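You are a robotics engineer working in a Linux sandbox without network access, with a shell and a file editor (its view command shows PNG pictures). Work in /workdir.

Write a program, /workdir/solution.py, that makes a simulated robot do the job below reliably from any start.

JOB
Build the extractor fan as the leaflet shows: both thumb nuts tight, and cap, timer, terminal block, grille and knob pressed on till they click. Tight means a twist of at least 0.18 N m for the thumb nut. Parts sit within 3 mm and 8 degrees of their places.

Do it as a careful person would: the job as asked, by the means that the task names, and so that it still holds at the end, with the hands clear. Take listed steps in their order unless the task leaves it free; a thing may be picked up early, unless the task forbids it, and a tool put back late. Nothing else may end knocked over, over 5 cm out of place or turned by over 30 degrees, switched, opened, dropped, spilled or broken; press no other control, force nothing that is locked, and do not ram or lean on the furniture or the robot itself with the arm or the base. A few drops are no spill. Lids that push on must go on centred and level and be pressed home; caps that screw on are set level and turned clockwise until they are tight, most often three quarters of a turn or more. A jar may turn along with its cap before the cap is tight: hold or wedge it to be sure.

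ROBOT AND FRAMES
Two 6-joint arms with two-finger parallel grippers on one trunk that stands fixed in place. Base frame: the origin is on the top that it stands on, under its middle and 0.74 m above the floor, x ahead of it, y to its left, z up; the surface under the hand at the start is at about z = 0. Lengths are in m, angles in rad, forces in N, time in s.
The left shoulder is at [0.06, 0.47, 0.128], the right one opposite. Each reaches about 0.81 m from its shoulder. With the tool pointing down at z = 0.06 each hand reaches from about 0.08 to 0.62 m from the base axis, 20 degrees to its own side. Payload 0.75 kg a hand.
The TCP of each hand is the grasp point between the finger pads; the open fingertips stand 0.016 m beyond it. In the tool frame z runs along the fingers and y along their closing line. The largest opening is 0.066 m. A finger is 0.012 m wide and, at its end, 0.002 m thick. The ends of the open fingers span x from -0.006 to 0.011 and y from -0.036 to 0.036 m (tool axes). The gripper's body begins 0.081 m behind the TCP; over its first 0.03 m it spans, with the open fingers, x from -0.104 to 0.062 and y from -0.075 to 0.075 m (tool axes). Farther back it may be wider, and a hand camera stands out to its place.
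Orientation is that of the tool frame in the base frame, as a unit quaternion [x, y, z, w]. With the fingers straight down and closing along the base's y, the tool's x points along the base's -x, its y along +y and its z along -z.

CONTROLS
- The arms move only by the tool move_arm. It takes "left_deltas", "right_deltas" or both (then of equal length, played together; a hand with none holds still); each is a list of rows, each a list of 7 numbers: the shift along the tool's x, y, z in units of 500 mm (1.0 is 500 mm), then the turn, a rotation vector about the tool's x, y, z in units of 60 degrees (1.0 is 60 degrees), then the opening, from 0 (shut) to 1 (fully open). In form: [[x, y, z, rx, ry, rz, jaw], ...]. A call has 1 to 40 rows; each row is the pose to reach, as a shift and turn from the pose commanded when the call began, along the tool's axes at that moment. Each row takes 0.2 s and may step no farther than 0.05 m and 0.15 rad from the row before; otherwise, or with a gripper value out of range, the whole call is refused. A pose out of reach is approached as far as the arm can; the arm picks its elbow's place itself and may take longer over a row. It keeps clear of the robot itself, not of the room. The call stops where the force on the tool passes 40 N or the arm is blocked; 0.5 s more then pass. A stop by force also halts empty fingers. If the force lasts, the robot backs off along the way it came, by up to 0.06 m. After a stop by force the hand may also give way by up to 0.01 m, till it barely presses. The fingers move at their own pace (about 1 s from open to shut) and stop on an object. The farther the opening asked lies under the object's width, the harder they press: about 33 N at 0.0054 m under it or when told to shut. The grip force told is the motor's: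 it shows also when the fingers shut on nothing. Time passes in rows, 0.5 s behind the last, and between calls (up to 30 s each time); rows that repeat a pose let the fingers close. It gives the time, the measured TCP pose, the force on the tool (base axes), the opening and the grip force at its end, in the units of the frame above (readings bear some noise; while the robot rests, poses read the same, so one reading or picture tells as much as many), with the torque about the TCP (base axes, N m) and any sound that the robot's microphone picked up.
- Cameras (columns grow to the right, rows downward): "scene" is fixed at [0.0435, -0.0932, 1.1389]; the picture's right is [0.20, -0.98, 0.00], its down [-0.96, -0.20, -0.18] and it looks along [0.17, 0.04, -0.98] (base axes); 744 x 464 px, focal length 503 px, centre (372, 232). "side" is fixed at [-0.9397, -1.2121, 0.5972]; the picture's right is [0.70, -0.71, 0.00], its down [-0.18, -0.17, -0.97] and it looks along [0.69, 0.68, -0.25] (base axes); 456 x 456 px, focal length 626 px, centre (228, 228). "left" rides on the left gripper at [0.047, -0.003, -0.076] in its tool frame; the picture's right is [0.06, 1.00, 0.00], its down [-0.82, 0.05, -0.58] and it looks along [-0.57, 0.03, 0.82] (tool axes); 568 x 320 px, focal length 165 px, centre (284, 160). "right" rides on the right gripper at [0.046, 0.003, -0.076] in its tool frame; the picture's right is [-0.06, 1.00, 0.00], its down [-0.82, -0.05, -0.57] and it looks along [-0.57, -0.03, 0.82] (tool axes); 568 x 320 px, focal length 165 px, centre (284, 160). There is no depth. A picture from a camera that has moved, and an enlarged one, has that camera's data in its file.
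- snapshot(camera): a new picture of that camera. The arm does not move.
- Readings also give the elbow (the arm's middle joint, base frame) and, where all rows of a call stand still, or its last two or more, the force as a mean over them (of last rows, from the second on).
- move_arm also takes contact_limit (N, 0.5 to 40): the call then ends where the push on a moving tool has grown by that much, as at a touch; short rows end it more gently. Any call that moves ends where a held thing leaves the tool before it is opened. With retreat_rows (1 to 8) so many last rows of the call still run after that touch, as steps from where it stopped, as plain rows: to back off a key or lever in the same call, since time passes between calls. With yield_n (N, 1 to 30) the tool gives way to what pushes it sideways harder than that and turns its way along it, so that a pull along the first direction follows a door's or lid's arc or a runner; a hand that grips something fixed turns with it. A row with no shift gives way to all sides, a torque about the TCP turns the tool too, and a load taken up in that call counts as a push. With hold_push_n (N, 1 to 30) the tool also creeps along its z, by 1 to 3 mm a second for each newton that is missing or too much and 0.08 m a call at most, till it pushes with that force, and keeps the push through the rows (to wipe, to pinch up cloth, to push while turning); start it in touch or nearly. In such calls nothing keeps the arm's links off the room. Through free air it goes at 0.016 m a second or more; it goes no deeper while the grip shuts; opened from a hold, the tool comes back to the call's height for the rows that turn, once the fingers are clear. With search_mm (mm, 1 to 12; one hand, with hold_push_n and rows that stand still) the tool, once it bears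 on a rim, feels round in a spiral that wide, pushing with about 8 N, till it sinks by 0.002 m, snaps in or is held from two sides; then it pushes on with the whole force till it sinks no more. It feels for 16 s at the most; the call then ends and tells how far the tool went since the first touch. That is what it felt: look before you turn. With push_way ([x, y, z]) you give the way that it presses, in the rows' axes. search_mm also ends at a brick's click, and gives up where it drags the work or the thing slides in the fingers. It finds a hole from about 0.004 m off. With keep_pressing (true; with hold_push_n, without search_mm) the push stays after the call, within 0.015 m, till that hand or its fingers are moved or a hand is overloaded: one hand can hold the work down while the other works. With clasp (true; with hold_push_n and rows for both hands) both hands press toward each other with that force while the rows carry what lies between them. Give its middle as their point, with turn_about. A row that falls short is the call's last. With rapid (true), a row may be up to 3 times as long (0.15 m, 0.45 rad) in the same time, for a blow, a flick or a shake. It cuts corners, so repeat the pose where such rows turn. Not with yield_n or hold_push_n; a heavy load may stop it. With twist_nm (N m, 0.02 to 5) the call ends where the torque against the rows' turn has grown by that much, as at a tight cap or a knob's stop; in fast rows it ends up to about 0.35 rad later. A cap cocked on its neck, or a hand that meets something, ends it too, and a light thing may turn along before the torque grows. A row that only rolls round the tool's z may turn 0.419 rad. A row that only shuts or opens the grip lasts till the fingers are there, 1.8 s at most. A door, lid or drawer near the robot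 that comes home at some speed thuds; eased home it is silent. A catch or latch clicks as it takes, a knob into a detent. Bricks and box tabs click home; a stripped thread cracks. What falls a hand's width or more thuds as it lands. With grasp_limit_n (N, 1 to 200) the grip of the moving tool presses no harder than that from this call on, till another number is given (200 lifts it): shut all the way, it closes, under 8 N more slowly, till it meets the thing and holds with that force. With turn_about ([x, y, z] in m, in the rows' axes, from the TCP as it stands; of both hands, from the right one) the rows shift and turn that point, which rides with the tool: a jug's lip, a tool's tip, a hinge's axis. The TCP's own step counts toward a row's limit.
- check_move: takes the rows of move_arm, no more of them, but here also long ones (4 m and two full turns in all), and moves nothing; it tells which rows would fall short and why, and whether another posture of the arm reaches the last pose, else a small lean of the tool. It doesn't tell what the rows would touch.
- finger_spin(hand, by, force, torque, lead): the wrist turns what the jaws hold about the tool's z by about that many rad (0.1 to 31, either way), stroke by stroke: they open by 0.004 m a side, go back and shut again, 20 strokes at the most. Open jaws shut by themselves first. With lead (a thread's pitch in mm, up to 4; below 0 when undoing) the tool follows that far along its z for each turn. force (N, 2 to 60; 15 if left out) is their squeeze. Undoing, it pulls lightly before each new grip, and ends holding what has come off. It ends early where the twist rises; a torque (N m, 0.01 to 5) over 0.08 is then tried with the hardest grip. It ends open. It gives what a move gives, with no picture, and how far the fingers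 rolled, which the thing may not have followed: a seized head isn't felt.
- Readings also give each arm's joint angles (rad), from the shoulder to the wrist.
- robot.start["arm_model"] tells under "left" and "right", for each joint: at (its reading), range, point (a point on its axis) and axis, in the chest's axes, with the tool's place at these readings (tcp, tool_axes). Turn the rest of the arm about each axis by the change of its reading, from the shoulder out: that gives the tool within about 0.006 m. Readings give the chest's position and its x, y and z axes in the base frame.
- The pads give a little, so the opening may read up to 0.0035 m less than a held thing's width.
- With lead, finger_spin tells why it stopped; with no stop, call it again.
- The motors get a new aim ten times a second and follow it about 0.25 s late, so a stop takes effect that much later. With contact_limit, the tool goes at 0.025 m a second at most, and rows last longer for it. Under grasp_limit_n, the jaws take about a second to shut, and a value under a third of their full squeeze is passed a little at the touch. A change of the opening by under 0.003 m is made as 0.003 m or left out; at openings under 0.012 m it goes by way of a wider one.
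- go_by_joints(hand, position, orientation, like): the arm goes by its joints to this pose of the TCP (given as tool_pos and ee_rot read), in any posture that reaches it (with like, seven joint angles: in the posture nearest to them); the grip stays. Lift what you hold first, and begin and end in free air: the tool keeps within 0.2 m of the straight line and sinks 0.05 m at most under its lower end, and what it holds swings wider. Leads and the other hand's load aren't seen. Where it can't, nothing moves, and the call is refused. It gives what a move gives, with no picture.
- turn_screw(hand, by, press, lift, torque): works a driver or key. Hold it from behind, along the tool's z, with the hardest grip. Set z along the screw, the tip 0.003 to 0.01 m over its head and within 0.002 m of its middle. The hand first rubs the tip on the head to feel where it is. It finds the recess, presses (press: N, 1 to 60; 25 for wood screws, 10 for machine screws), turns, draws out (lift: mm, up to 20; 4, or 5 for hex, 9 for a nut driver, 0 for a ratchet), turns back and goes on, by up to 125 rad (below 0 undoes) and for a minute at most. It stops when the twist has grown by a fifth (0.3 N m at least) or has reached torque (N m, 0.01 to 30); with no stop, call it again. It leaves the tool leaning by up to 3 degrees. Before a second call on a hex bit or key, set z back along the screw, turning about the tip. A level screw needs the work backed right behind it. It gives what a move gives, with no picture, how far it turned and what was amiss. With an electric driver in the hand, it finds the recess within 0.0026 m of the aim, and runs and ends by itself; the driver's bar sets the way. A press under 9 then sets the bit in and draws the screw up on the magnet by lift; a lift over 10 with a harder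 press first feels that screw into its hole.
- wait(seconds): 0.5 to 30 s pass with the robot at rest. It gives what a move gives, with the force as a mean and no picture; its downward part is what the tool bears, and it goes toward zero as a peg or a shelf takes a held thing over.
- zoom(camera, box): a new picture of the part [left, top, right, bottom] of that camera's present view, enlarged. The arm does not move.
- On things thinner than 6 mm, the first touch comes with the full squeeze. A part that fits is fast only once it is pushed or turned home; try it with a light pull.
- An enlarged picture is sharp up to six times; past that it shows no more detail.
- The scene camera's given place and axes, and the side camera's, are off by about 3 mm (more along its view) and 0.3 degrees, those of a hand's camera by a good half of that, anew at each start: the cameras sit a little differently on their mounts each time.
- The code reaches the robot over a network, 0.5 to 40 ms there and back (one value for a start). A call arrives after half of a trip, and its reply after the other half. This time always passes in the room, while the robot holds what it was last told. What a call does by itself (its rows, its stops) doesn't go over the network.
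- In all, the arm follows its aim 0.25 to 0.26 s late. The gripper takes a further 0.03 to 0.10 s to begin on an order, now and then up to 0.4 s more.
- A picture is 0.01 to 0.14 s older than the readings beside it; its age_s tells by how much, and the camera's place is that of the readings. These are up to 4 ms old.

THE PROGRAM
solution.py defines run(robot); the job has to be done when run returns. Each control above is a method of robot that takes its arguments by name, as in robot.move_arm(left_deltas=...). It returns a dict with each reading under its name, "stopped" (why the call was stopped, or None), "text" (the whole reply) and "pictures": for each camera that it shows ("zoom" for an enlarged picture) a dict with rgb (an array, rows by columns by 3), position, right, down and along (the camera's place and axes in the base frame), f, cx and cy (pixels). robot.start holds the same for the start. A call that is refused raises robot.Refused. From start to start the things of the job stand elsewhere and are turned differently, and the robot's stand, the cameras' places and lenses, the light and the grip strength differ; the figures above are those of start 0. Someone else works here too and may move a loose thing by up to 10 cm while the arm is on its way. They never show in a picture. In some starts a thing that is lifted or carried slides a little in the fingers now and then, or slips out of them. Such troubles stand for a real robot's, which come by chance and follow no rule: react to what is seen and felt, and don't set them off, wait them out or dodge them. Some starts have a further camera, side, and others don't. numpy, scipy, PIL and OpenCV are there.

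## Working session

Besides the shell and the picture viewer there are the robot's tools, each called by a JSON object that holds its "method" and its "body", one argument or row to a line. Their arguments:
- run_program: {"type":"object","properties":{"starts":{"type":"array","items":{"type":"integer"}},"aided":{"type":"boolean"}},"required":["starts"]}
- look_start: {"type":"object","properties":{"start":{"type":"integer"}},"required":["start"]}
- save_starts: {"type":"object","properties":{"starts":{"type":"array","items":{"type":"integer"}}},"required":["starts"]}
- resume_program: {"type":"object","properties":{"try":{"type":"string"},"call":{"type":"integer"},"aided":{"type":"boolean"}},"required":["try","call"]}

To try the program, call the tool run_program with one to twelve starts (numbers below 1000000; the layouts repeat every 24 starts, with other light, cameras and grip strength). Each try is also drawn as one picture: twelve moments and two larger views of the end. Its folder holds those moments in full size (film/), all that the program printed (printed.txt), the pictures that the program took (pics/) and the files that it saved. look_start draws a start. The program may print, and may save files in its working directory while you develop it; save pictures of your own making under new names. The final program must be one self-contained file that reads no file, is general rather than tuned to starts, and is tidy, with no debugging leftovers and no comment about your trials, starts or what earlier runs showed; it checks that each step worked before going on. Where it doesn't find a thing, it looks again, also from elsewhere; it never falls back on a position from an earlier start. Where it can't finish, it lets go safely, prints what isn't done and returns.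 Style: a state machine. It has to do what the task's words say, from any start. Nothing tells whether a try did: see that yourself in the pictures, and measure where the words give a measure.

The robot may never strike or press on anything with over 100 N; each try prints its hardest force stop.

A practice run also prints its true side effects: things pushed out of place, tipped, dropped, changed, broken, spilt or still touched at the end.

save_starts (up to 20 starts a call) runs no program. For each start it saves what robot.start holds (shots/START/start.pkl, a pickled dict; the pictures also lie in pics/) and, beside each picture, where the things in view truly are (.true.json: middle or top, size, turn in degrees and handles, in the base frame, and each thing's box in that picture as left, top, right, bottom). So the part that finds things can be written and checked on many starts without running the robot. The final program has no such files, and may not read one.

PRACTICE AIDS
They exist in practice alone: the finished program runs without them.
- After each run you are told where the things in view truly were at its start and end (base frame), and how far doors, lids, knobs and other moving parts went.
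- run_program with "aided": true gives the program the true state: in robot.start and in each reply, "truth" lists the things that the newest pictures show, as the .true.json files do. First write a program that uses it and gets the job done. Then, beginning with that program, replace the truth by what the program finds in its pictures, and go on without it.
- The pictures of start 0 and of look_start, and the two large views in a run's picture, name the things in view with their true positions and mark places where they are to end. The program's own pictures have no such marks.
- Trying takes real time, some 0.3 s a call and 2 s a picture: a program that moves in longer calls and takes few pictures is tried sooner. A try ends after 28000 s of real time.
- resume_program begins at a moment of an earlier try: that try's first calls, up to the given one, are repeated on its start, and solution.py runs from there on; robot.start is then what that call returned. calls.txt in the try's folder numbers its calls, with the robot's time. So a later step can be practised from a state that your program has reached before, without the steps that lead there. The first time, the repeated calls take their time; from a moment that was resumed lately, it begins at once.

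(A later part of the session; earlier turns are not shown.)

{"method": "run_program", "body": {
  "starts": [20,21,22,23,206,327,448,569,690,811,936,1057]
}}

```text
start 20: the program ran to its end; ended at 1515 s after 918 calls; force stops 0; side effects: none; picture: runs/051_start20/film.png
truly, at the start (base frame, m): fan back plate middle [0.307, 0.078, 0.04], turned -91.0 degrees; fan motor middle [0.428, 0.256, 0.03], turned -99.0 degrees; impeller middle [0.431, 0.39, 0.014], turned -99.0 degrees; capacitor middle [0.274, 0.269, 0.023], turned -99.0 degrees; fan hood middle [0.4, -0.175, 0.047], turned -90.0 degrees; filter pad middle [0.258, -0.24, 0.013], turned -90.0 degrees; spinner cap middle [0.438, 0.311, 0.011], turned 149.0 degrees; timer module middle [0.346, 0.242, 0.017], turned -69.0 degrees; terminal block middle [0.199, 0.261, 0.008], turned -114.0 degrees; thumb nut middle [0.168, -0.077, 0.008], turned -38.0 degrees; thumb nut middle [0.263, -0.09, 0.012], turned 114.0 degrees; round grille middle [0.294, 0.424, 0.022], turned 52.0 degrees; timer knob middle [0.319, 0.342, 0.011], turned -20.0 degrees; purple face cloth middle [0.347, -0.433, 0.018], its own corners [[0.353, -0.424, 0.003], [0.462, -0.379, 0.003], [0.301, -0.505, 0.003], [0.203, -0.389, 0.004]], 34% lying open; bathroom cleaner spray middle [0.437, -0.722, 0.25], turned -8.0 degrees; green parts tray middle [0.365, 0.341, 0.006], turned -99.0 degrees
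truly, at the end (base frame, m): fan back plate middle [0.264, 0.103, 0.04], turned 179.0 degrees; fan motor middle [0.287, 0.103, 0.031], turned -133.0 degrees; impeller middle [0.287, 0.104, 0.039], turned -163.0 degrees; capacitor middle [0.197, 0.106, 0.024], turned -116.0 degrees; fan hood middle [0.263, 0.103, 0.047], turned 180.0 degrees; filter pad middle [0.287, 0.102, 0.075], turned -34.0 degrees; timer module middle [0.197, 0.061, 0.021], turned 180.0 degrees; terminal block middle [0.198, 0.137, 0.019], turned 179.0 degrees; thumb nut middle [0.182, 0.166, 0.074], turned -156.0 degrees; thumb nut middle [0.345, 0.041, 0.074], turned -6.0 degrees; round grille middle [0.287, 0.103, 0.085], turned 6.0 degrees; timer knob middle [0.211, 0.067, 0.089], turned -54.0 degrees; purple face cloth middle [0.347, -0.433, 0.018], its own corners [[0.353, -0.424, 0.003], [0.462, -0.379, 0.003], [0.301, -0.505, 0.003], [0.203, -0.389, 0.004]], 34% lying open; green parts tray middle [0.365, 0.341, 0.006], turned -99.0 degrees; bathroom cleaner spray middle [0.437, -0.722, 0.25], turned -8.0 degrees; sanitiser spray middle [0.308, -0.731, 0.25], turned -5.0 degrees
back plate: in place
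motor: in place
impeller: in place
cap: in place
terminal block: in place
capacitor: in place
timer: in place
hood: in place
thumb nut: in place
thumb nut: in place
filter pad: in place
knob: in place
grille: in place

start 21: the program ran to its end; ended at 1563 s after 934 calls; force stops 0; side effects: none; picture: runs/051_start21/film.png
truly, at the start (base frame, m): fan back plate middle [0.273, 0.1, 0.04], turned -165.0 degrees; fan motor middle [0.429, 0.291, 0.03], turned -92.0 degrees; impeller middle [0.415, 0.425, 0.014], turned -91.0 degrees; capacitor middle [0.187, 0.33, 0.019], turned 97.0 degrees; fan hood middle [0.373, -0.175, 0.047], turned -99.0 degrees; filter pad middle [0.223, -0.217, 0.013], turned -99.0 degrees; spinner cap middle [0.394, 0.342, 0.011], turned -125.0 degrees; timer module middle [0.327, 0.271, 0.017], turned -70.0 degrees; terminal block middle [0.164, 0.246, 0.008], turned 75.0 degrees; thumb nut middle [0.22, -0.069, 0.012], turned -150.0 degrees; thumb nut middle [0.27, -0.066, 0.012], turned 142.0 degrees; round grille middle [0.291, 0.436, 0.022], turned -91.0 degrees; timer knob middle [0.196, 0.406, 0.007], turned 100.0 degrees; purple face cloth middle [0.347, -0.433, 0.018], its own corners [[0.353, -0.424, 0.003], [0.462, -0.379, 0.003], [0.301, -0.505, 0.003], [0.203, -0.389, 0.004]], 34% lying open; bathroom cleaner spray middle [0.437, -0.722, 0.25], turned -8.0 degrees; glass cleaner spray middle [0.178, -0.74, 0.25], turned -6.0 degrees
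truly, at the end (base frame, m): fan back plate middle [0.278, 0.107, 0.04], turned -179.0 degrees; fan motor middle [0.302, 0.107, 0.031], turned -125.0 degrees; impeller middle [0.302, 0.107, 0.039], turned -148.0 degrees; capacitor middle [0.212, 0.108, 0.024], turned 76.0 degrees; fan hood middle [0.277, 0.107, 0.047], turned -179.0 degrees; filter pad middle [0.302, 0.107, 0.075], turned -50.0 degrees; timer module middle [0.213, 0.063, 0.021], turned -179.0 degrees; thumb nut middle [0.195, 0.167, 0.074], turned 161.0 degrees; thumb nut middle [0.361, 0.046, 0.074], turned 91.0 degrees; round grille middle [0.301, 0.107, 0.085], turned -136.0 degrees; timer knob middle [0.226, 0.07, 0.089], turned 58.0 degrees; purple face cloth middle [0.347, -0.433, 0.018], its own corners [[0.353, -0.424, 0.003], [0.462, -0.379, 0.003], [0.301, -0.505, 0.003], [0.203, -0.389, 0.004]], 34% lying open; green parts tray middle [0.356, 0.368, 0.006], turned -91.0 degrees; bathroom cleaner spray middle [0.437, -0.722, 0.25], turned -8.0 degrees; sanitiser spray middle [0.308, -0.731, 0.25], turned -5.0 degrees; glass cleaner spray middle [0.178, -0.74, 0.25], turned -6.0 degrees
truly, parts that move: brown carton back bottom flap turns from 90 (shut) to 0 (open) degrees: 0 at the start, 0 to 0 on the way, 0 at the end
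back plate: in place
motor: in place
impeller: in place
cap: in place
terminal block: in place
capacitor: in place
timer: in place
hood: in place
thumb nut: in place
thumb nut: in place
filter pad: in place
knob: in place
grille: in place

start 22: the program ran to its end; ended at 1559 s after 932 calls; force stops 0; side effects: none; picture: runs/051_start22/film.png
truly, at the start (base frame, m): fan back plate middle [0.305, 0.074, 0.04], turned 171.0 degrees; fan motor middle [0.42, 0.28, 0.03], turned -90.0 degrees; impeller middle [0.403, 0.413, 0.014], turned -90.0 degrees; capacitor middle [0.184, 0.305, 0.019], turned 96.0 degrees; fan hood middle [0.405, -0.169, 0.047], turned -85.0 degrees; filter pad middle [0.269, -0.246, 0.013], turned -85.0 degrees; spinner cap middle [0.405, 0.34, 0.011], turned -125.0 degrees; timer module middle [0.361, 0.279, 0.017], turned -31.0 degrees; terminal block middle [0.238, 0.283, 0.012], turned -170.0 degrees; thumb nut middle [0.29, -0.159, 0.012], turned 41.0 degrees; thumb nut middle [0.15, -0.079, 0.008], turned -102.0 degrees; round grille middle [0.265, 0.43, 0.022], turned -59.0 degrees; timer knob middle [0.315, 0.335, 0.011], turned -90.0 degrees; purple face cloth middle [0.347, -0.433, 0.018], its own corners [[0.353, -0.424, 0.003], [0.462, -0.379, 0.003], [0.301, -0.505, 0.003], [0.203, -0.389, 0.004]], 34% lying open; bathroom cleaner spray middle [0.437, -0.722, 0.25], turned -8.0 degrees; sanitiser spray middle [0.308, -0.731, 0.25], turned -5.0 degrees
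truly, at the end (base frame, m): fan back plate middle [0.269, 0.103, 0.04], turned -180.0 degrees; fan motor middle [0.293, 0.103, 0.031], turned -124.0 degrees; impeller middle [0.293, 0.103, 0.039], turned -138.0 degrees; capacitor middle [0.203, 0.105, 0.024], turned 66.0 degrees; fan hood middle [0.269, 0.102, 0.047], turned -180.0 degrees; filter pad middle [0.292, 0.103, 0.075], turned -52.0 degrees; spinner cap middle [0.293, 0.103, 0.055], turned -171.0 degrees; timer module middle [0.204, 0.059, 0.021], turned -180.0 degrees; terminal block middle [0.203, 0.135, 0.019], turned -180.0 degrees; thumb nut middle [0.352, 0.041, 0.074], turned -39.0 degrees; thumb nut middle [0.187, 0.164, 0.074], turned 61.0 degrees; round grille middle [0.293, 0.102, 0.085], turned -108.0 degrees; timer knob middle [0.217, 0.066, 0.089], turned -124.0 degrees; purple face cloth middle [0.347, -0.433, 0.018], its own corners [[0.353, -0.424, 0.003], [0.462, -0.379, 0.003], [0.301, -0.505, 0.003], [0.203, -0.389, 0.004]], 34% lying open; green parts tray middle [0.345, 0.355, 0.006], turned -90.0 degrees; bathroom cleaner spray middle [0.437, -0.722, 0.25], turned -8.0 degrees
back plate: in place
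motor: in place
impeller: in place
cap: in place
terminal block: in place
capacitor: in place
timer: in place
hood: in place
thumb nut: in place
thumb nut: in place
filter pad: in place
knob: in place
grille: in place

start 23: the program ran to its end; ended at 1584 s after 956 calls; force stops 0; side effects: none; picture: runs/051_start23/film.png
truly, at the start (base frame, m): fan back plate middle [0.32, 0.077, 0.04], turned 164.0 degrees; fan motor middle [0.421, 0.28, 0.03], turned -97.0 degrees; impeller middle [0.42, 0.414, 0.014], turned -97.0 degrees; capacitor middle [0.182, 0.265, 0.019], turned 35.0 degrees; fan hood middle [0.4, -0.175, 0.047], turned -90.0 degrees; filter pad middle [0.258, -0.24, 0.013], turned -90.0 degrees; spinner cap middle [0.438, 0.335, 0.011], turned -161.0 degrees; timer module middle [0.354, 0.263, 0.017], turned -25.0 degrees; terminal block middle [0.257, 0.36, 0.012], turned -170.0 degrees; thumb nut middle [0.224, -0.112, 0.012], turned 59.0 degrees; thumb nut middle [0.173, -0.196, 0.008], turned 31.0 degrees; round grille middle [0.154, 0.342, 0.018], turned 172.0 degrees; timer knob middle [0.282, 0.447, 0.011], turned -153.0 degrees; purple face cloth middle [0.347, -0.433, 0.018], its own corners [[0.353, -0.424, 0.003], [0.462, -0.379, 0.003], [0.301, -0.505, 0.003], [0.203, -0.389, 0.004]], 34% lying open; bathroom cleaner spray middle [0.437, -0.722, 0.25], turned -8.0 degrees; sanitiser spray middle [0.308, -0.731, 0.25], turned -5.0 degrees
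truly, at the end (base frame, m): fan back plate middle [0.271, 0.105, 0.04], turned 179.0 degrees; fan motor middle [0.295, 0.105, 0.031], turned -124.0 degrees; impeller middle [0.295, 0.105, 0.039], turned -139.0 degrees; capacitor middle [0.205, 0.108, 0.024], turned 17.0 degrees; fan hood middle [0.27, 0.104, 0.047], turned 179.0 degrees; filter pad middle [0.295, 0.104, 0.075], turned -52.0 degrees; spinner cap middle [0.295, 0.105, 0.055], turned 157.0 degrees; timer module middle [0.204, 0.063, 0.021], turned -1.0 degrees; terminal block middle [0.206, 0.139, 0.019], turned 179.0 degrees; thumb nut middle [0.352, 0.042, 0.074], turned 9.0 degrees; thumb nut middle [0.19, 0.168, 0.074], turned -104.0 degrees; round grille middle [0.294, 0.104, 0.085], turned -172.0 degrees; timer knob middle [0.218, 0.069, 0.089], turned 157.0 degrees; purple face cloth middle [0.347, -0.433, 0.018], its own corners [[0.353, -0.424, 0.003], [0.462, -0.379, 0.003], [0.301, -0.505, 0.003], [0.203, -0.389, 0.004]], 34% lying open; green parts tray middle [0.356, 0.363, 0.006], turned -97.0 degrees; bathroom cleaner spray middle [0.437, -0.722, 0.25], turned -8.0 degrees
back plate: in place
motor: in place
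impeller: in place
cap: in place
terminal block: in place
capacitor: in place
timer: in place
hood: in place
thumb nut: in place
thumb nut: in place
filter pad: in place
knob: in place
grille: in place

start 206: the program ran to its end; ended at 1679 s after 1079 calls; force stops 0; side effects: none; picture: runs/051_start206/film.png
truly, at the start (base frame, m): fan back plate middle [0.299, 0.087, 0.04], turned 94.0 degrees; fan motor middle [0.431, 0.288, 0.03], turned -89.0 degrees; impeller middle [0.412, 0.421, 0.014], turned -89.0 degrees; capacitor middle [0.276, 0.277, 0.023], turned -89.0 degrees; fan hood middle [0.408, -0.173, 0.047], turned -89.0 degrees; filter pad middle [0.268, -0.241, 0.013], turned -89.0 degrees; spinner cap middle [0.426, 0.348, 0.011], turned 171.0 degrees; timer module middle [0.351, 0.278, 0.02], turned -89.0 degrees; terminal block middle [0.26, 0.316, 0.012], turned 42.0 degrees; thumb nut middle [0.296, -0.082, 0.012], turned -84.0 degrees; thumb nut middle [0.187, -0.067, 0.008], turned 102.0 degrees; round grille middle [0.288, 0.428, 0.022], turned -89.0 degrees; timer knob middle [0.32, 0.355, 0.011], turned 90.0 degrees; purple face cloth middle [0.347, -0.433, 0.018], its own corners [[0.353, -0.424, 0.003], [0.462, -0.379, 0.003], [0.301, -0.505, 0.003], [0.203, -0.389, 0.004]], 34% lying open; bathroom cleaner spray middle [0.437, -0.722, 0.25], turned -8.0 degrees; sanitiser spray middle [0.308, -0.731, 0.25], turned -5.0 degrees
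truly, at the end (base frame, m): fan back plate middle [0.281, 0.108, 0.04], turned -179.0 degrees; fan motor middle [0.304, 0.109, 0.031], turned -122.0 degrees; impeller middle [0.304, 0.109, 0.039], turned -138.0 degrees; capacitor middle [0.214, 0.11, 0.024], turned -113.0 degrees; fan hood middle [0.28, 0.108, 0.047], turned -180.0 degrees; filter pad middle [0.304, 0.107, 0.075], turned -41.0 degrees; spinner cap middle [0.304, 0.109, 0.055], turned 127.0 degrees; timer module middle [0.215, 0.065, 0.021], turned -180.0 degrees; terminal block middle [0.214, 0.141, 0.019], turned -179.0 degrees; thumb nut middle [0.363, 0.047, 0.074], turned -171.0 degrees; thumb nut middle [0.198, 0.17, 0.074], turned 132.0 degrees; round grille middle [0.304, 0.108, 0.085], turned -137.0 degrees; timer knob middle [0.228, 0.071, 0.089], turned 58.0 degrees; purple face cloth middle [0.347, -0.433, 0.018], its own corners [[0.353, -0.424, 0.003], [0.462, -0.379, 0.003], [0.301, -0.505, 0.003], [0.203, -0.389, 0.004]], 34% lying open; green parts tray middle [0.355, 0.363, 0.006], turned -89.0 degrees; bathroom cleaner spray middle [0.437, -0.722, 0.25], turned -8.0 degrees
back plate: in place
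motor: in place
impeller: in place
cap: in place
terminal block: in place
capacitor: in place
timer: in place
hood: in place
thumb nut: in place
thumb nut: in place
filter pad: it does not go in
filter pad: in place
knob: in place
grille: in place

start 327: the program ran to its end; ended at 917 s after 519 calls; force stops 6, the hardest at 47 N; side effects: none; picture: runs/051_start327/film.png
truly, at the start (base frame, m): fan back plate middle [0.412, 0.098, 0.04], turned -86.0 degrees; fan motor middle [0.42, 0.28, 0.03], turned -90.0 degrees; impeller middle [0.403, 0.413, 0.014], turned -90.0 degrees; capacitor middle [0.265, 0.27, 0.023], turned -90.0 degrees; fan hood middle [0.4, -0.175, 0.047], turned -90.0 degrees; filter pad middle [0.258, -0.24, 0.013], turned -90.0 degrees; spinner cap middle [0.365, 0.33, 0.011], turned -90.0 degrees; timer module middle [0.34, 0.27, 0.02], turned -90.0 degrees; terminal block middle [0.179, 0.278, 0.008], turned 136.0 degrees; thumb nut middle [0.166, -0.21, 0.008], turned 49.0 degrees; thumb nut middle [0.165, -0.076, 0.008], turned -7.0 degrees; round grille middle [0.287, 0.387, 0.022], turned -45.0 degrees; timer knob middle [0.307, 0.491, 0.007], turned 58.0 degrees; purple face cloth middle [0.347, -0.433, 0.018], its own corners [[0.353, -0.424, 0.003], [0.462, -0.379, 0.003], [0.301, -0.505, 0.003], [0.203, -0.389, 0.004]], 34% lying open; bathroom cleaner spray middle [0.437, -0.722, 0.25], turned -8.0 degrees; sanitiser spray middle [0.308, -0.731, 0.25], turned -5.0 degrees
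truly, at the end (base frame, m): fan back plate middle [0.282, 0.106, 0.04], turned -178.0 degrees; fan motor middle [0.305, 0.107, 0.031], turned -123.0 degrees; impeller middle [0.305, 0.107, 0.039], turned -131.0 degrees; capacitor middle [0.215, 0.106, 0.024], turned -113.0 degrees; fan hood middle [0.282, 0.106, 0.048], turned -178.0 degrees; filter pad middle [0.258, -0.24, 0.013], turned -90.0 degrees; spinner cap middle [0.305, 0.107, 0.055], turned -116.0 degrees; timer module middle [0.217, 0.06, 0.021], turned -178.0 degrees; terminal block middle [0.214, 0.136, 0.019], turned -178.0 degrees; thumb nut middle [0.166, -0.21, 0.008], turned 49.0 degrees; thumb nut middle [0.165, -0.076, 0.008], turned -7.0 degrees; round grille middle [0.287, 0.387, 0.022], turned -45.0 degrees; timer knob middle [0.307, 0.491, 0.007], turned 58.0 degrees; purple face cloth middle [0.347, -0.433, 0.018], its own corners [[0.353, -0.424, 0.003], [0.462, -0.379, 0.003], [0.301, -0.505, 0.003], [0.203, -0.389, 0.004]], 34% lying open; bathroom cleaner spray middle [0.437, -0.722, 0.25], turned -8.0 degrees; green parts tray middle [0.345, 0.355, 0.006], turned -90.0 degrees
back plate: in place
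motor: in place
impeller: in place
cap: in place
terminal block: in place
capacitor: in place
timer: in place
hood: in place
thumb nut: it is not where it was seen
thumb nut: it is not where it was seen
thumb nut: it is not where it was seen
thumb nut: there is no way to take it
thumb nut: there is no way to take it
thumb nut: it is not where it was seen
thumb nut: it is not where it was seen
thumb nut: it is not where it was seen
thumb nut: the thumb nut is not where it was
thumb nut: it is not where it was seen
thumb nut: a pose is out of reach
thumb nut: stopped in row 8 (left hand): the force on the tool passed its limit at 43 N (the readings are from after the stop); the commanded pose is now the measured one
thumb nut: a pose is out of reach
thumb nut: stopped in row 8 (left hand): the force on the tool passed its limit at 45 N (the readings are from after the stop); the commanded pose is now the measured one
thumb nut: a pose is out of reach
thumb nut: stopped in row 8 (left hand): the force on the tool passed its limit at 45 N (the readings are from after the stop); the commanded pose is now the measured one
thumb nut: a pose is out of reach
thumb nut: stopped in row 8 (left hand): the force on the tool passed its limit at 45 N (the readings are from after the stop); the commanded pose is now the measured one
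thumb nut: a pose is out of reach
thumb nut: stopped in row 8 (left hand): the force on the tool passed its limit at 47 N (the readings are from after the stop); the commanded pose is now the measured one
thumb nut: a pose is out of reach
Not done: thumb nut, thumb nut, filter pad, knob, grille

start 448: the program ran to its end; ended at 1582 s after 945 calls; force stops 0; side effects: none; picture: runs/051_start448/film.png
truly, at the start (base frame, m): fan back plate middle [0.383, 0.075, 0.04], turned 170.0 degrees; fan motor middle [0.42, 0.28, 0.03], turned -90.0 degrees; impeller middle [0.403, 0.413, 0.014], turned -90.0 degrees; capacitor middle [0.181, 0.283, 0.019], turned 151.0 degrees; fan hood middle [0.4, -0.175, 0.047], turned -90.0 degrees; filter pad middle [0.258, -0.24, 0.013], turned -90.0 degrees; spinner cap middle [0.375, 0.337, 0.011], turned 167.0 degrees; timer module middle [0.331, 0.259, 0.017], turned -60.0 degrees; terminal block middle [0.243, 0.329, 0.012], turned -86.0 degrees; thumb nut middle [0.165, -0.148, 0.008], turned 122.0 degrees; thumb nut middle [0.156, -0.209, 0.008], turned -17.0 degrees; round grille middle [0.279, 0.421, 0.022], turned -90.0 degrees; timer knob middle [0.199, 0.382, 0.007], turned 129.0 degrees; purple face cloth middle [0.347, -0.433, 0.018], its own corners [[0.353, -0.424, 0.003], [0.462, -0.379, 0.003], [0.301, -0.505, 0.003], [0.203, -0.389, 0.004]], 34% lying open; bathroom cleaner spray middle [0.437, -0.722, 0.25], turned -8.0 degrees; green parts tray middle [0.345, 0.355, 0.006], turned -90.0 degrees
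truly, at the end (base frame, m): fan back plate middle [0.277, 0.1, 0.04], turned -178.0 degrees; fan motor middle [0.3, 0.101, 0.031], turned -107.0 degrees; impeller middle [0.3, 0.101, 0.039], turned -148.0 degrees; capacitor middle [0.21, 0.099, 0.024], turned 149.0 degrees; fan hood middle [0.276, 0.099, 0.047], turned -178.0 degrees; filter pad middle [0.3, 0.1, 0.075], turned -30.0 degrees; spinner cap middle [0.3, 0.101, 0.055], turned 127.0 degrees; timer module middle [0.212, 0.055, 0.021], turned -177.0 degrees; terminal block middle [0.209, 0.131, 0.019], turned -178.0 degrees; thumb nut middle [0.192, 0.159, 0.074], turned 46.0 degrees; thumb nut middle [0.361, 0.041, 0.074], turned -127.0 degrees; round grille middle [0.3, 0.1, 0.085], turned -121.0 degrees; timer knob middle [0.226, 0.061, 0.089], turned 60.0 degrees; purple face cloth middle [0.347, -0.433, 0.018], its own corners [[0.353, -0.424, 0.003], [0.462, -0.379, 0.003], [0.301, -0.505, 0.003], [0.203, -0.389, 0.004]], 34% lying open; green parts tray middle [0.345, 0.355, 0.006], turned -90.0 degrees; bathroom cleaner spray middle [0.437, -0.722, 0.25], turned -8.0 degrees
back plate: in place
motor: in place
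impeller: in place
cap: in place
terminal block: the terminal block is not where it was
terminal block: in place
capacitor: in place
timer: in place
hood: in place
thumb nut: in place
thumb nut: in place
filter pad: in place
knob: in place
grille: in place

start 569: the program ran to its end; ended at 1624 s after 983 calls; force stops 0; side effects: none; picture: runs/051_start569/film.png
truly, at the start (base frame, m): fan back plate middle [0.34, 0.087, 0.04], turned -95.0 degrees; fan motor middle [0.42, 0.28, 0.03], turned -90.0 degrees; impeller middle [0.403, 0.413, 0.014], turned -90.0 degrees; capacitor middle [0.259, 0.258, 0.023], turned -60.0 degrees; fan hood middle [0.41, -0.166, 0.047], turned -86.0 degrees; filter pad middle [0.273, -0.241, 0.013], turned -86.0 degrees; spinner cap middle [0.394, 0.336, 0.011], turned 175.0 degrees; timer module middle [0.324, 0.263, 0.017], turned -79.0 degrees; terminal block middle [0.195, 0.336, 0.008], turned -97.0 degrees; thumb nut middle [0.277, -0.124, 0.012], turned -163.0 degrees; thumb nut middle [0.176, -0.126, 0.008], turned -84.0 degrees; round grille middle [0.286, 0.412, 0.022], turned 88.0 degrees; timer knob middle [0.315, 0.335, 0.011], turned -90.0 degrees; purple face cloth middle [0.347, -0.433, 0.018], its own corners [[0.353, -0.424, 0.003], [0.462, -0.379, 0.003], [0.301, -0.505, 0.003], [0.203, -0.389, 0.004]], 34% lying open; bathroom cleaner spray middle [0.437, -0.722, 0.25], turned -8.0 degrees; green parts tray middle [0.345, 0.355, 0.006], turned -90.0 degrees
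truly, at the end (base frame, m): fan back plate middle [0.279, 0.098, 0.04], turned -180.0 degrees; fan motor middle [0.303, 0.099, 0.031], turned -124.0 degrees; impeller middle [0.302, 0.099, 0.039], turned -137.0 degrees; capacitor middle [0.213, 0.1, 0.024], turned -82.0 degrees; fan hood middle [0.278, 0.098, 0.047], turned -180.0 degrees; filter pad middle [0.302, 0.097, 0.075], turned -36.0 degrees; timer module middle [0.213, 0.055, 0.021], turned -179.0 degrees; terminal block middle [0.213, 0.131, 0.019], turned 180.0 degrees; thumb nut middle [0.361, 0.036, 0.074], turned 137.0 degrees; thumb nut middle [0.197, 0.16, 0.074], turned -169.0 degrees; round grille middle [0.302, 0.098, 0.085], turned 45.0 degrees; timer knob middle [0.226, 0.062, 0.089], turned -132.0 degrees; purple face cloth middle [0.347, -0.433, 0.018], its own corners [[0.353, -0.424, 0.003], [0.462, -0.379, 0.003], [0.301, -0.505, 0.003], [0.203, -0.389, 0.004]], 34% lying open; green parts tray middle [0.345, 0.355, 0.006], turned -90.0 degrees; bathroom cleaner spray middle [0.437, -0.722, 0.25], turned -8.0 degrees; sanitiser spray middle [0.308, -0.731, 0.25], turned -5.0 degrees
back plate: in place
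motor: in place
impeller: in place
cap: in place
terminal block: in place
capacitor: in place
timer: in place
hood: in place
thumb nut: in place
thumb nut: in place
filter pad: in place
knob: in place
grille: in place

start 690: the program ran to its end; ended at 1529 s after 929 calls; force stops 0; side effects: none; picture: runs/051_start690/film.png
truly, at the start (base frame, m): fan back plate middle [0.288, 0.105, 0.04], turned -90.0 degrees; fan motor middle [0.42, 0.28, 0.03], turned -90.0 degrees; impeller middle [0.388, 0.417, 0.014], turned -84.0 degrees; capacitor middle [0.249, 0.325, 0.023], turned 75.0 degrees; fan hood middle [0.392, -0.178, 0.047], turned -89.0 degrees; filter pad middle [0.251, -0.245, 0.013], turned -89.0 degrees; spinner cap middle [0.365, 0.33, 0.011], turned -90.0 degrees; timer module middle [0.329, 0.279, 0.017], turned -62.0 degrees; terminal block middle [0.198, 0.291, 0.008], turned -82.0 degrees; thumb nut middle [0.275, -0.094, 0.012], turned 125.0 degrees; thumb nut middle [0.154, -0.174, 0.008], turned -4.0 degrees; round grille middle [0.279, 0.421, 0.022], turned -90.0 degrees; timer knob middle [0.329, 0.335, 0.011], turned -170.0 degrees; purple face cloth middle [0.347, -0.433, 0.018], its own corners [[0.353, -0.424, 0.003], [0.462, -0.379, 0.003], [0.301, -0.505, 0.003], [0.203, -0.389, 0.004]], 34% lying open; bathroom cleaner spray middle [0.437, -0.722, 0.25], turned -8.0 degrees; sanitiser spray middle [0.308, -0.731, 0.25], turned -5.0 degrees
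truly, at the end (base frame, m): fan back plate middle [0.275, 0.105, 0.04], turned -179.0 degrees; fan motor middle [0.299, 0.106, 0.031], turned -124.0 degrees; impeller middle [0.299, 0.106, 0.039], turned -123.0 degrees; capacitor middle [0.209, 0.106, 0.024], turned 55.0 degrees; fan hood middle [0.275, 0.105, 0.047], turned -179.0 degrees; filter pad middle [0.3, 0.105, 0.075], turned -49.0 degrees; spinner cap middle [0.299, 0.106, 0.055], turned -115.0 degrees; timer module middle [0.21, 0.061, 0.021], turned 1.0 degrees; terminal block middle [0.209, 0.137, 0.019], turned -178.0 degrees; thumb nut middle [0.359, 0.045, 0.074], turned 3.0 degrees; thumb nut middle [0.192, 0.166, 0.074], turned -103.0 degrees; round grille middle [0.299, 0.105, 0.085], turned -138.0 degrees; timer knob middle [0.224, 0.068, 0.089], turned 157.0 degrees; purple face cloth middle [0.347, -0.433, 0.018], its own corners [[0.353, -0.424, 0.003], [0.462, -0.379, 0.003], [0.301, -0.505, 0.003], [0.203, -0.389, 0.004]], 34% lying open; green parts tray middle [0.345, 0.355, 0.006], turned -90.0 degrees; bathroom cleaner spray middle [0.437, -0.722, 0.25], turned -8.0 degrees
back plate: in place
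motor: in place
impeller: in place
cap: in place
terminal block: in place
capacitor: in place
timer: in place
hood: in place
thumb nut: in place
thumb nut: in place
filter pad: in place
knob: in place
grille: in place

start 811: the program ran to its end; ended at 1605 s after 955 calls; force stops 0; side effects: none; picture: runs/051_start811/film.png
truly, at the start (base frame, m): fan back plate middle [0.359, 0.073, 0.04], turned -9.0 degrees; fan motor middle [0.42, 0.28, 0.03], turned -90.0 degrees; impeller middle [0.403, 0.413, 0.014], turned -90.0 degrees; capacitor middle [0.258, 0.325, 0.023], turned 132.0 degrees; fan hood middle [0.4, -0.175, 0.047], turned -90.0 degrees; filter pad middle [0.258, -0.24, 0.013], turned -90.0 degrees; spinner cap middle [0.454, 0.329, 0.011], turned -133.0 degrees; timer module middle [0.354, 0.262, 0.017], turned -47.0 degrees; terminal block middle [0.179, 0.32, 0.008], turned 3.0 degrees; thumb nut middle [0.171, -0.071, 0.008], turned -25.0 degrees; thumb nut middle [0.186, -0.147, 0.008], turned 126.0 degrees; round grille middle [0.279, 0.421, 0.022], turned -90.0 degrees; timer knob middle [0.326, 0.345, 0.011], turned 13.0 degrees; purple face cloth middle [0.347, -0.433, 0.018], its own corners [[0.353, -0.424, 0.003], [0.462, -0.379, 0.003], [0.301, -0.505, 0.003], [0.203, -0.389, 0.004]], 34% lying open; bathroom cleaner spray middle [0.437, -0.722, 0.25], turned -8.0 degrees; green parts tray middle [0.345, 0.355, 0.006], turned -90.0 degrees
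truly, at the end (base frame, m): fan back plate middle [0.281, 0.097, 0.04], turned 179.0 degrees; fan motor middle [0.304, 0.097, 0.031], turned -118.0 degrees; impeller middle [0.304, 0.097, 0.039], turned -132.0 degrees; capacitor middle [0.215, 0.101, 0.024], turned 95.0 degrees; fan hood middle [0.28, 0.097, 0.047], turned 178.0 degrees; filter pad middle [0.304, 0.095, 0.075], turned -35.0 degrees; spinner cap middle [0.304, 0.097, 0.055], turned 175.0 degrees; timer module middle [0.213, 0.056, 0.021], turned 178.0 degrees; terminal block middle [0.215, 0.132, 0.019], turned 179.0 degrees; thumb nut middle [0.2, 0.161, 0.074], turned -117.0 degrees; thumb nut middle [0.361, 0.033, 0.074], turned 38.0 degrees; round grille middle [0.304, 0.096, 0.085], turned -136.0 degrees; timer knob middle [0.227, 0.062, 0.089], turned -30.0 degrees; purple face cloth middle [0.347, -0.433, 0.018], its own corners [[0.353, -0.424, 0.003], [0.462, -0.379, 0.003], [0.301, -0.505, 0.003], [0.203, -0.389, 0.004]], 34% lying open; green parts tray middle [0.345, 0.355, 0.006], turned -90.0 degrees; bathroom cleaner spray middle [0.437, -0.722, 0.25], turned -8.0 degrees
back plate: in place
motor: in place
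impeller: in place
cap: in place
terminal block: in place
capacitor: in place
timer: in place
hood: in place
thumb nut: in place
thumb nut: in place
filter pad: in place
knob: in place
grille: in place

start 936: the program ran to its end; ended at 1685 s after 1056 calls; force stops 0; side effects: none; picture: runs/051_start936/film.png
truly, at the start (base frame, m): fan back plate middle [0.322, 0.075, 0.04], turned 5.0 degrees; fan motor middle [0.426, 0.293, 0.03], turned 31.0 degrees; impeller middle [0.403, 0.413, 0.014], turned -90.0 degrees; capacitor middle [0.168, 0.257, 0.019], turned 132.0 degrees; fan hood middle [0.396, -0.184, 0.047], turned -95.0 degrees; filter pad middle [0.249, -0.237, 0.013], turned -95.0 degrees; spinner cap middle [0.33, 0.251, 0.011], turned 60.0 degrees; timer module middle [0.315, 0.317, 0.017], turned -70.0 degrees; terminal block middle [0.258, 0.25, 0.012], turned -20.0 degrees; thumb nut middle [0.15, -0.171, 0.008], turned 99.0 degrees; thumb nut middle [0.224, -0.176, 0.012], turned -31.0 degrees; round grille middle [0.279, 0.421, 0.022], turned -90.0 degrees; timer knob middle [0.196, 0.423, 0.007], turned 125.0 degrees; purple face cloth middle [0.347, -0.433, 0.018], its own corners [[0.353, -0.424, 0.003], [0.462, -0.379, 0.003], [0.301, -0.505, 0.003], [0.203, -0.389, 0.004]], 34% lying open; bathroom cleaner spray middle [0.437, -0.722, 0.25], turned -8.0 degrees; sanitiser spray middle [0.308, -0.731, 0.25], turned -5.0 degrees
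truly, at the end (base frame, m): fan back plate middle [0.27, 0.098, 0.04], turned -179.0 degrees; fan motor middle [0.294, 0.099, 0.031], turned 5.0 degrees; impeller middle [0.294, 0.098, 0.039], turned -138.0 degrees; capacitor middle [0.204, 0.099, 0.024], turned 120.0 degrees; fan hood middle [0.27, 0.098, 0.047], turned -179.0 degrees; filter pad middle [0.294, 0.098, 0.075], turned -48.0 degrees; spinner cap middle [0.294, 0.099, 0.055], turned 93.0 degrees; timer module middle [0.205, 0.054, 0.021], turned -179.0 degrees; terminal block middle [0.204, 0.13, 0.019], turned -179.0 degrees; thumb nut middle [0.187, 0.158, 0.074], turned 13.0 degrees; thumb nut middle [0.354, 0.038, 0.074], turned -41.0 degrees; round grille middle [0.294, 0.099, 0.085], turned -130.0 degrees; timer knob middle [0.219, 0.061, 0.089], turned 55.0 degrees; purple face cloth middle [0.347, -0.433, 0.018], its own corners [[0.353, -0.424, 0.003], [0.462, -0.379, 0.003], [0.301, -0.505, 0.003], [0.203, -0.389, 0.004]], 34% lying open; green parts tray middle [0.345, 0.355, 0.006], turned -90.0 degrees; bathroom cleaner spray middle [0.437, -0.722, 0.25], turned -8.0 degrees
back plate: in place
motor: it does not go in
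motor: in place
impeller: in place
cap: in place
terminal block: in place
capacitor: in place
timer: in place
hood: in place
thumb nut: in place
thumb nut: in place
filter pad: in place
knob: in place
grille: in place

start 1057: the program ran to its end; ended at 1521 s after 935 calls; force stops 0; side effects: none; picture: runs/051_start1057/film.png
truly, at the start (base frame, m): fan back plate middle [0.397, 0.138, 0.04], turned -167.0 degrees; fan motor middle [0.437, 0.349, 0.03], turned -90.0 degrees; impeller middle [0.419, 0.482, 0.014], turned -90.0 degrees; capacitor middle [0.186, 0.36, 0.019], turned -42.0 degrees; fan hood middle [0.407, -0.124, 0.047], turned -90.0 degrees; filter pad middle [0.264, -0.189, 0.013], turned -90.0 degrees; spinner cap middle [0.44, 0.4, 0.011], turned -9.0 degrees; timer module middle [0.357, 0.338, 0.02], turned -90.0 degrees; terminal block middle [0.202, 0.306, 0.008], turned -116.0 degrees; thumb nut middle [0.173, -0.148, 0.008], turned 17.0 degrees; thumb nut middle [0.232, -0.126, 0.012], turned 148.0 degrees; round grille middle [0.279, 0.498, 0.022], turned -42.0 degrees; timer knob middle [0.33, 0.416, 0.011], turned -14.0 degrees; bathroom cleaner spray middle [0.437, -0.672, 0.25], turned -8.0 degrees; purple face cloth middle [0.347, -0.383, 0.018], its own corners [[0.353, -0.374, 0.003], [0.462, -0.329, 0.003], [0.301, -0.455, 0.003], [0.203, -0.339, 0.004]], 34% lying open; sanitiser spray middle [0.308, -0.681, 0.25], turned -5.0 degrees
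truly, at the end (base frame, m): fan back plate middle [0.275, 0.115, 0.04], turned -179.0 degrees; fan motor middle [0.299, 0.116, 0.031], turned -123.0 degrees; impeller middle [0.298, 0.116, 0.039], turned -149.0 degrees; capacitor middle [0.208, 0.116, 0.024], turned -59.0 degrees; fan hood middle [0.274, 0.114, 0.047], turned -179.0 degrees; filter pad middle [0.298, 0.115, 0.075], turned -42.0 degrees; spinner cap middle [0.299, 0.116, 0.055], turned -53.0 degrees; timer module middle [0.21, 0.071, 0.021], turned -178.0 degrees; terminal block middle [0.208, 0.147, 0.019], turned -179.0 degrees; thumb nut middle [0.192, 0.175, 0.074], turned -94.0 degrees; thumb nut middle [0.358, 0.055, 0.074], turned 93.0 degrees; round grille middle [0.298, 0.115, 0.085], turned -121.0 degrees; timer knob middle [0.223, 0.077, 0.089], turned -73.0 degrees; purple face cloth middle [0.347, -0.383, 0.018], its own corners [[0.353, -0.374, 0.003], [0.462, -0.329, 0.003], [0.301, -0.455, 0.003], [0.203, -0.339, 0.004]], 34% lying open; bathroom cleaner spray middle [0.437, -0.672, 0.25], turned -8.0 degrees; green parts tray middle [0.362, 0.423, 0.006], turned -90.0 degrees
back plate: in place
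motor: in place
impeller: in place
cap: in place
terminal block: in place
capacitor: in place
timer: in place
hood: in place
thumb nut: the thumb nut is not where it was
thumb nut: in place
thumb nut: in place
filter pad: in place
knob: in place
grille: in place
```

```bash
cd /workdir && md5sum solution.py dev/final1.txt && wc -l src/*.py && ls runs/051_start327 runs/051_start327/pics | head -150 && cat runs/051_start327/printed.txt
```

```text
7fd385f83fdd5a44dfb6c24cec487fad  solution.py
7fd385f83fdd5a44dfb6c24cec487fad  dev/final1.txt
   83 src/a_math.py
  343 src/b_vision.py
   99 src/c_shapes.py
  345 src/d_arm.py
  227 src/e_parts.py
  378 src/f_bench.py
  481 src/g_job.py
 1956 total
runs/051_start327:
calls.txt
film
film.png
pics
printed.txt
solution.py

runs/051_start327/pics:
000_left.json
000_left.png
000_right.json
000_right.png
000_scene.json
000_scene.png
000_side.json
000_side.png
002_zoom.json
002_zoom.png
005_zoom.json
005_zoom.png
007_zoom.json
007_zoom.png
010_zoom.json
010_zoom.png
012_zoom.json
012_zoom.png
015_zoom.json
015_zoom.png
017_zoom.json
017_zoom.png
020_zoom.json
020_zoom.png
024_zoom.json
024_zoom.png
026_zoom.json
026_zoom.png
027_zoom.json
027_zoom.png
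032_left.json
032_left.png
041_left.json
041_left.png
047_left.json
047_left.png
056_left.json
056_left.png
060_zoom.json
060_zoom.png
064_zoom.json
064_zoom.png
066_zoom.json
066_zoom.png
069_zoom.json
069_zoom.png
071_zoom.json
071_zoom.png
074_zoom.json
074_zoom.png
076_zoom.json
076_zoom.png
079_zoom.json
079_zoom.png
082_zoom.json
082_zoom.png
085_zoom.json
085_zoom.png
087_zoom.json
087_zoom.png
089_zoom.json
089_zoom.png
100_zoom.json
100_zoom.png
102_zoom.json
102_zoom.png
103_zoom.json
103_zoom.png
105_left.json
105_left.png
106_zoom.json
106_zoom.png
119_left.json
119_left.png
120_zoom.json
120_zoom.png
123_zoom.json
123_zoom.png
125_zoom.json
125_zoom.png
128_zoom.json
128_zoom.png
137_zoom.json
137_zoom.png
140_zoom.json
140_zoom.png
141_zoom.json
141_zoom.png
143_zoom.json
143_zoom.png
144_zoom.json
144_zoom.png
155_zoom.json
155_zoom.png
156_zoom.json
156_zoom.png
159_zoom.json
159_zoom.png
162_zoom.json
162_zoom.png
164_zoom.json
164_zoom.png
176_zoom.json
176_zoom.png
178_zoom.json
178_zoom.png
179_zoom.json
179_zoom.png
181_zoom.json
181_zoom.png
182_zoom.json
182_zoom.png
192_zoom.json
192_zoom.png
193_zoom.json
193_zoom.png
195_zoom.json
195_zoom.png
198_zoom.json
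198_zoom.png
201_zoom.json
201_zoom.png
204_zoom.json
204_zoom.png
212_zoom.json
212_zoom.png
216_zoom.json
216_zoom.png
218_zoom.json
218_zoom.png
227_zoom.json
227_zoom.png
228_zoom.json
228_zoom.png
231_zoom.json
231_zoom.png
242_zoom.json
242_zoom.png
244_zoom.json
244_zoom.png
245_zoom.json
back plate: in place
motor: in place
impeller: in place
cap: in place
terminal block: in place
capacitor: in place
timer: in place
hood: in place
thumb nut: it is not where it was seen
thumb nut: it is not where it was seen
thumb nut: it is not where it was seen
thumb nut: there is no way to take it
thumb nut: there is no way to take it
thumb nut: it is not where it was seen
thumb nut: it is not where it was seen
thumb nut: it is not where it was seen
thumb nut: the thumb nut is not where it was
thumb nut: it is not where it was seen
thumb nut: a pose is out of reach
thumb nut: stopped in row 8 (left hand): the force on the tool passed its limit at 43 N (the readings are from after the stop); the commanded pose is now the measured one
thumb nut: a pose is out of reach
thumb nut: stopped in row 8 (left hand): the force on the tool passed its limit at 45 N (the readings are from after the stop); the commanded pose is now the measured one
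thumb nut: a pose is out of reach
thumb nut: stopped in row 8 (left hand): the force on the tool passed its limit at 45 N (the readings are from after the stop); the commanded pose is now the measured one
thumb nut: a pose is out of reach
thumb nut: stopped in row 8 (left hand): the force on the tool passed its limit at 45 N (the readings are from after the stop); the commanded pose is now the measured one
thumb nut: a pose is out of reach
thumb nut: stopped in row 8 (left hand): the force on the tool passed its limit at 47 N (the readings are from after the stop); the commanded pose is now the measured one
thumb nut: a pose is out of reach
Not done: thumb nut, thumb nut, filter pad, knob, grille
```

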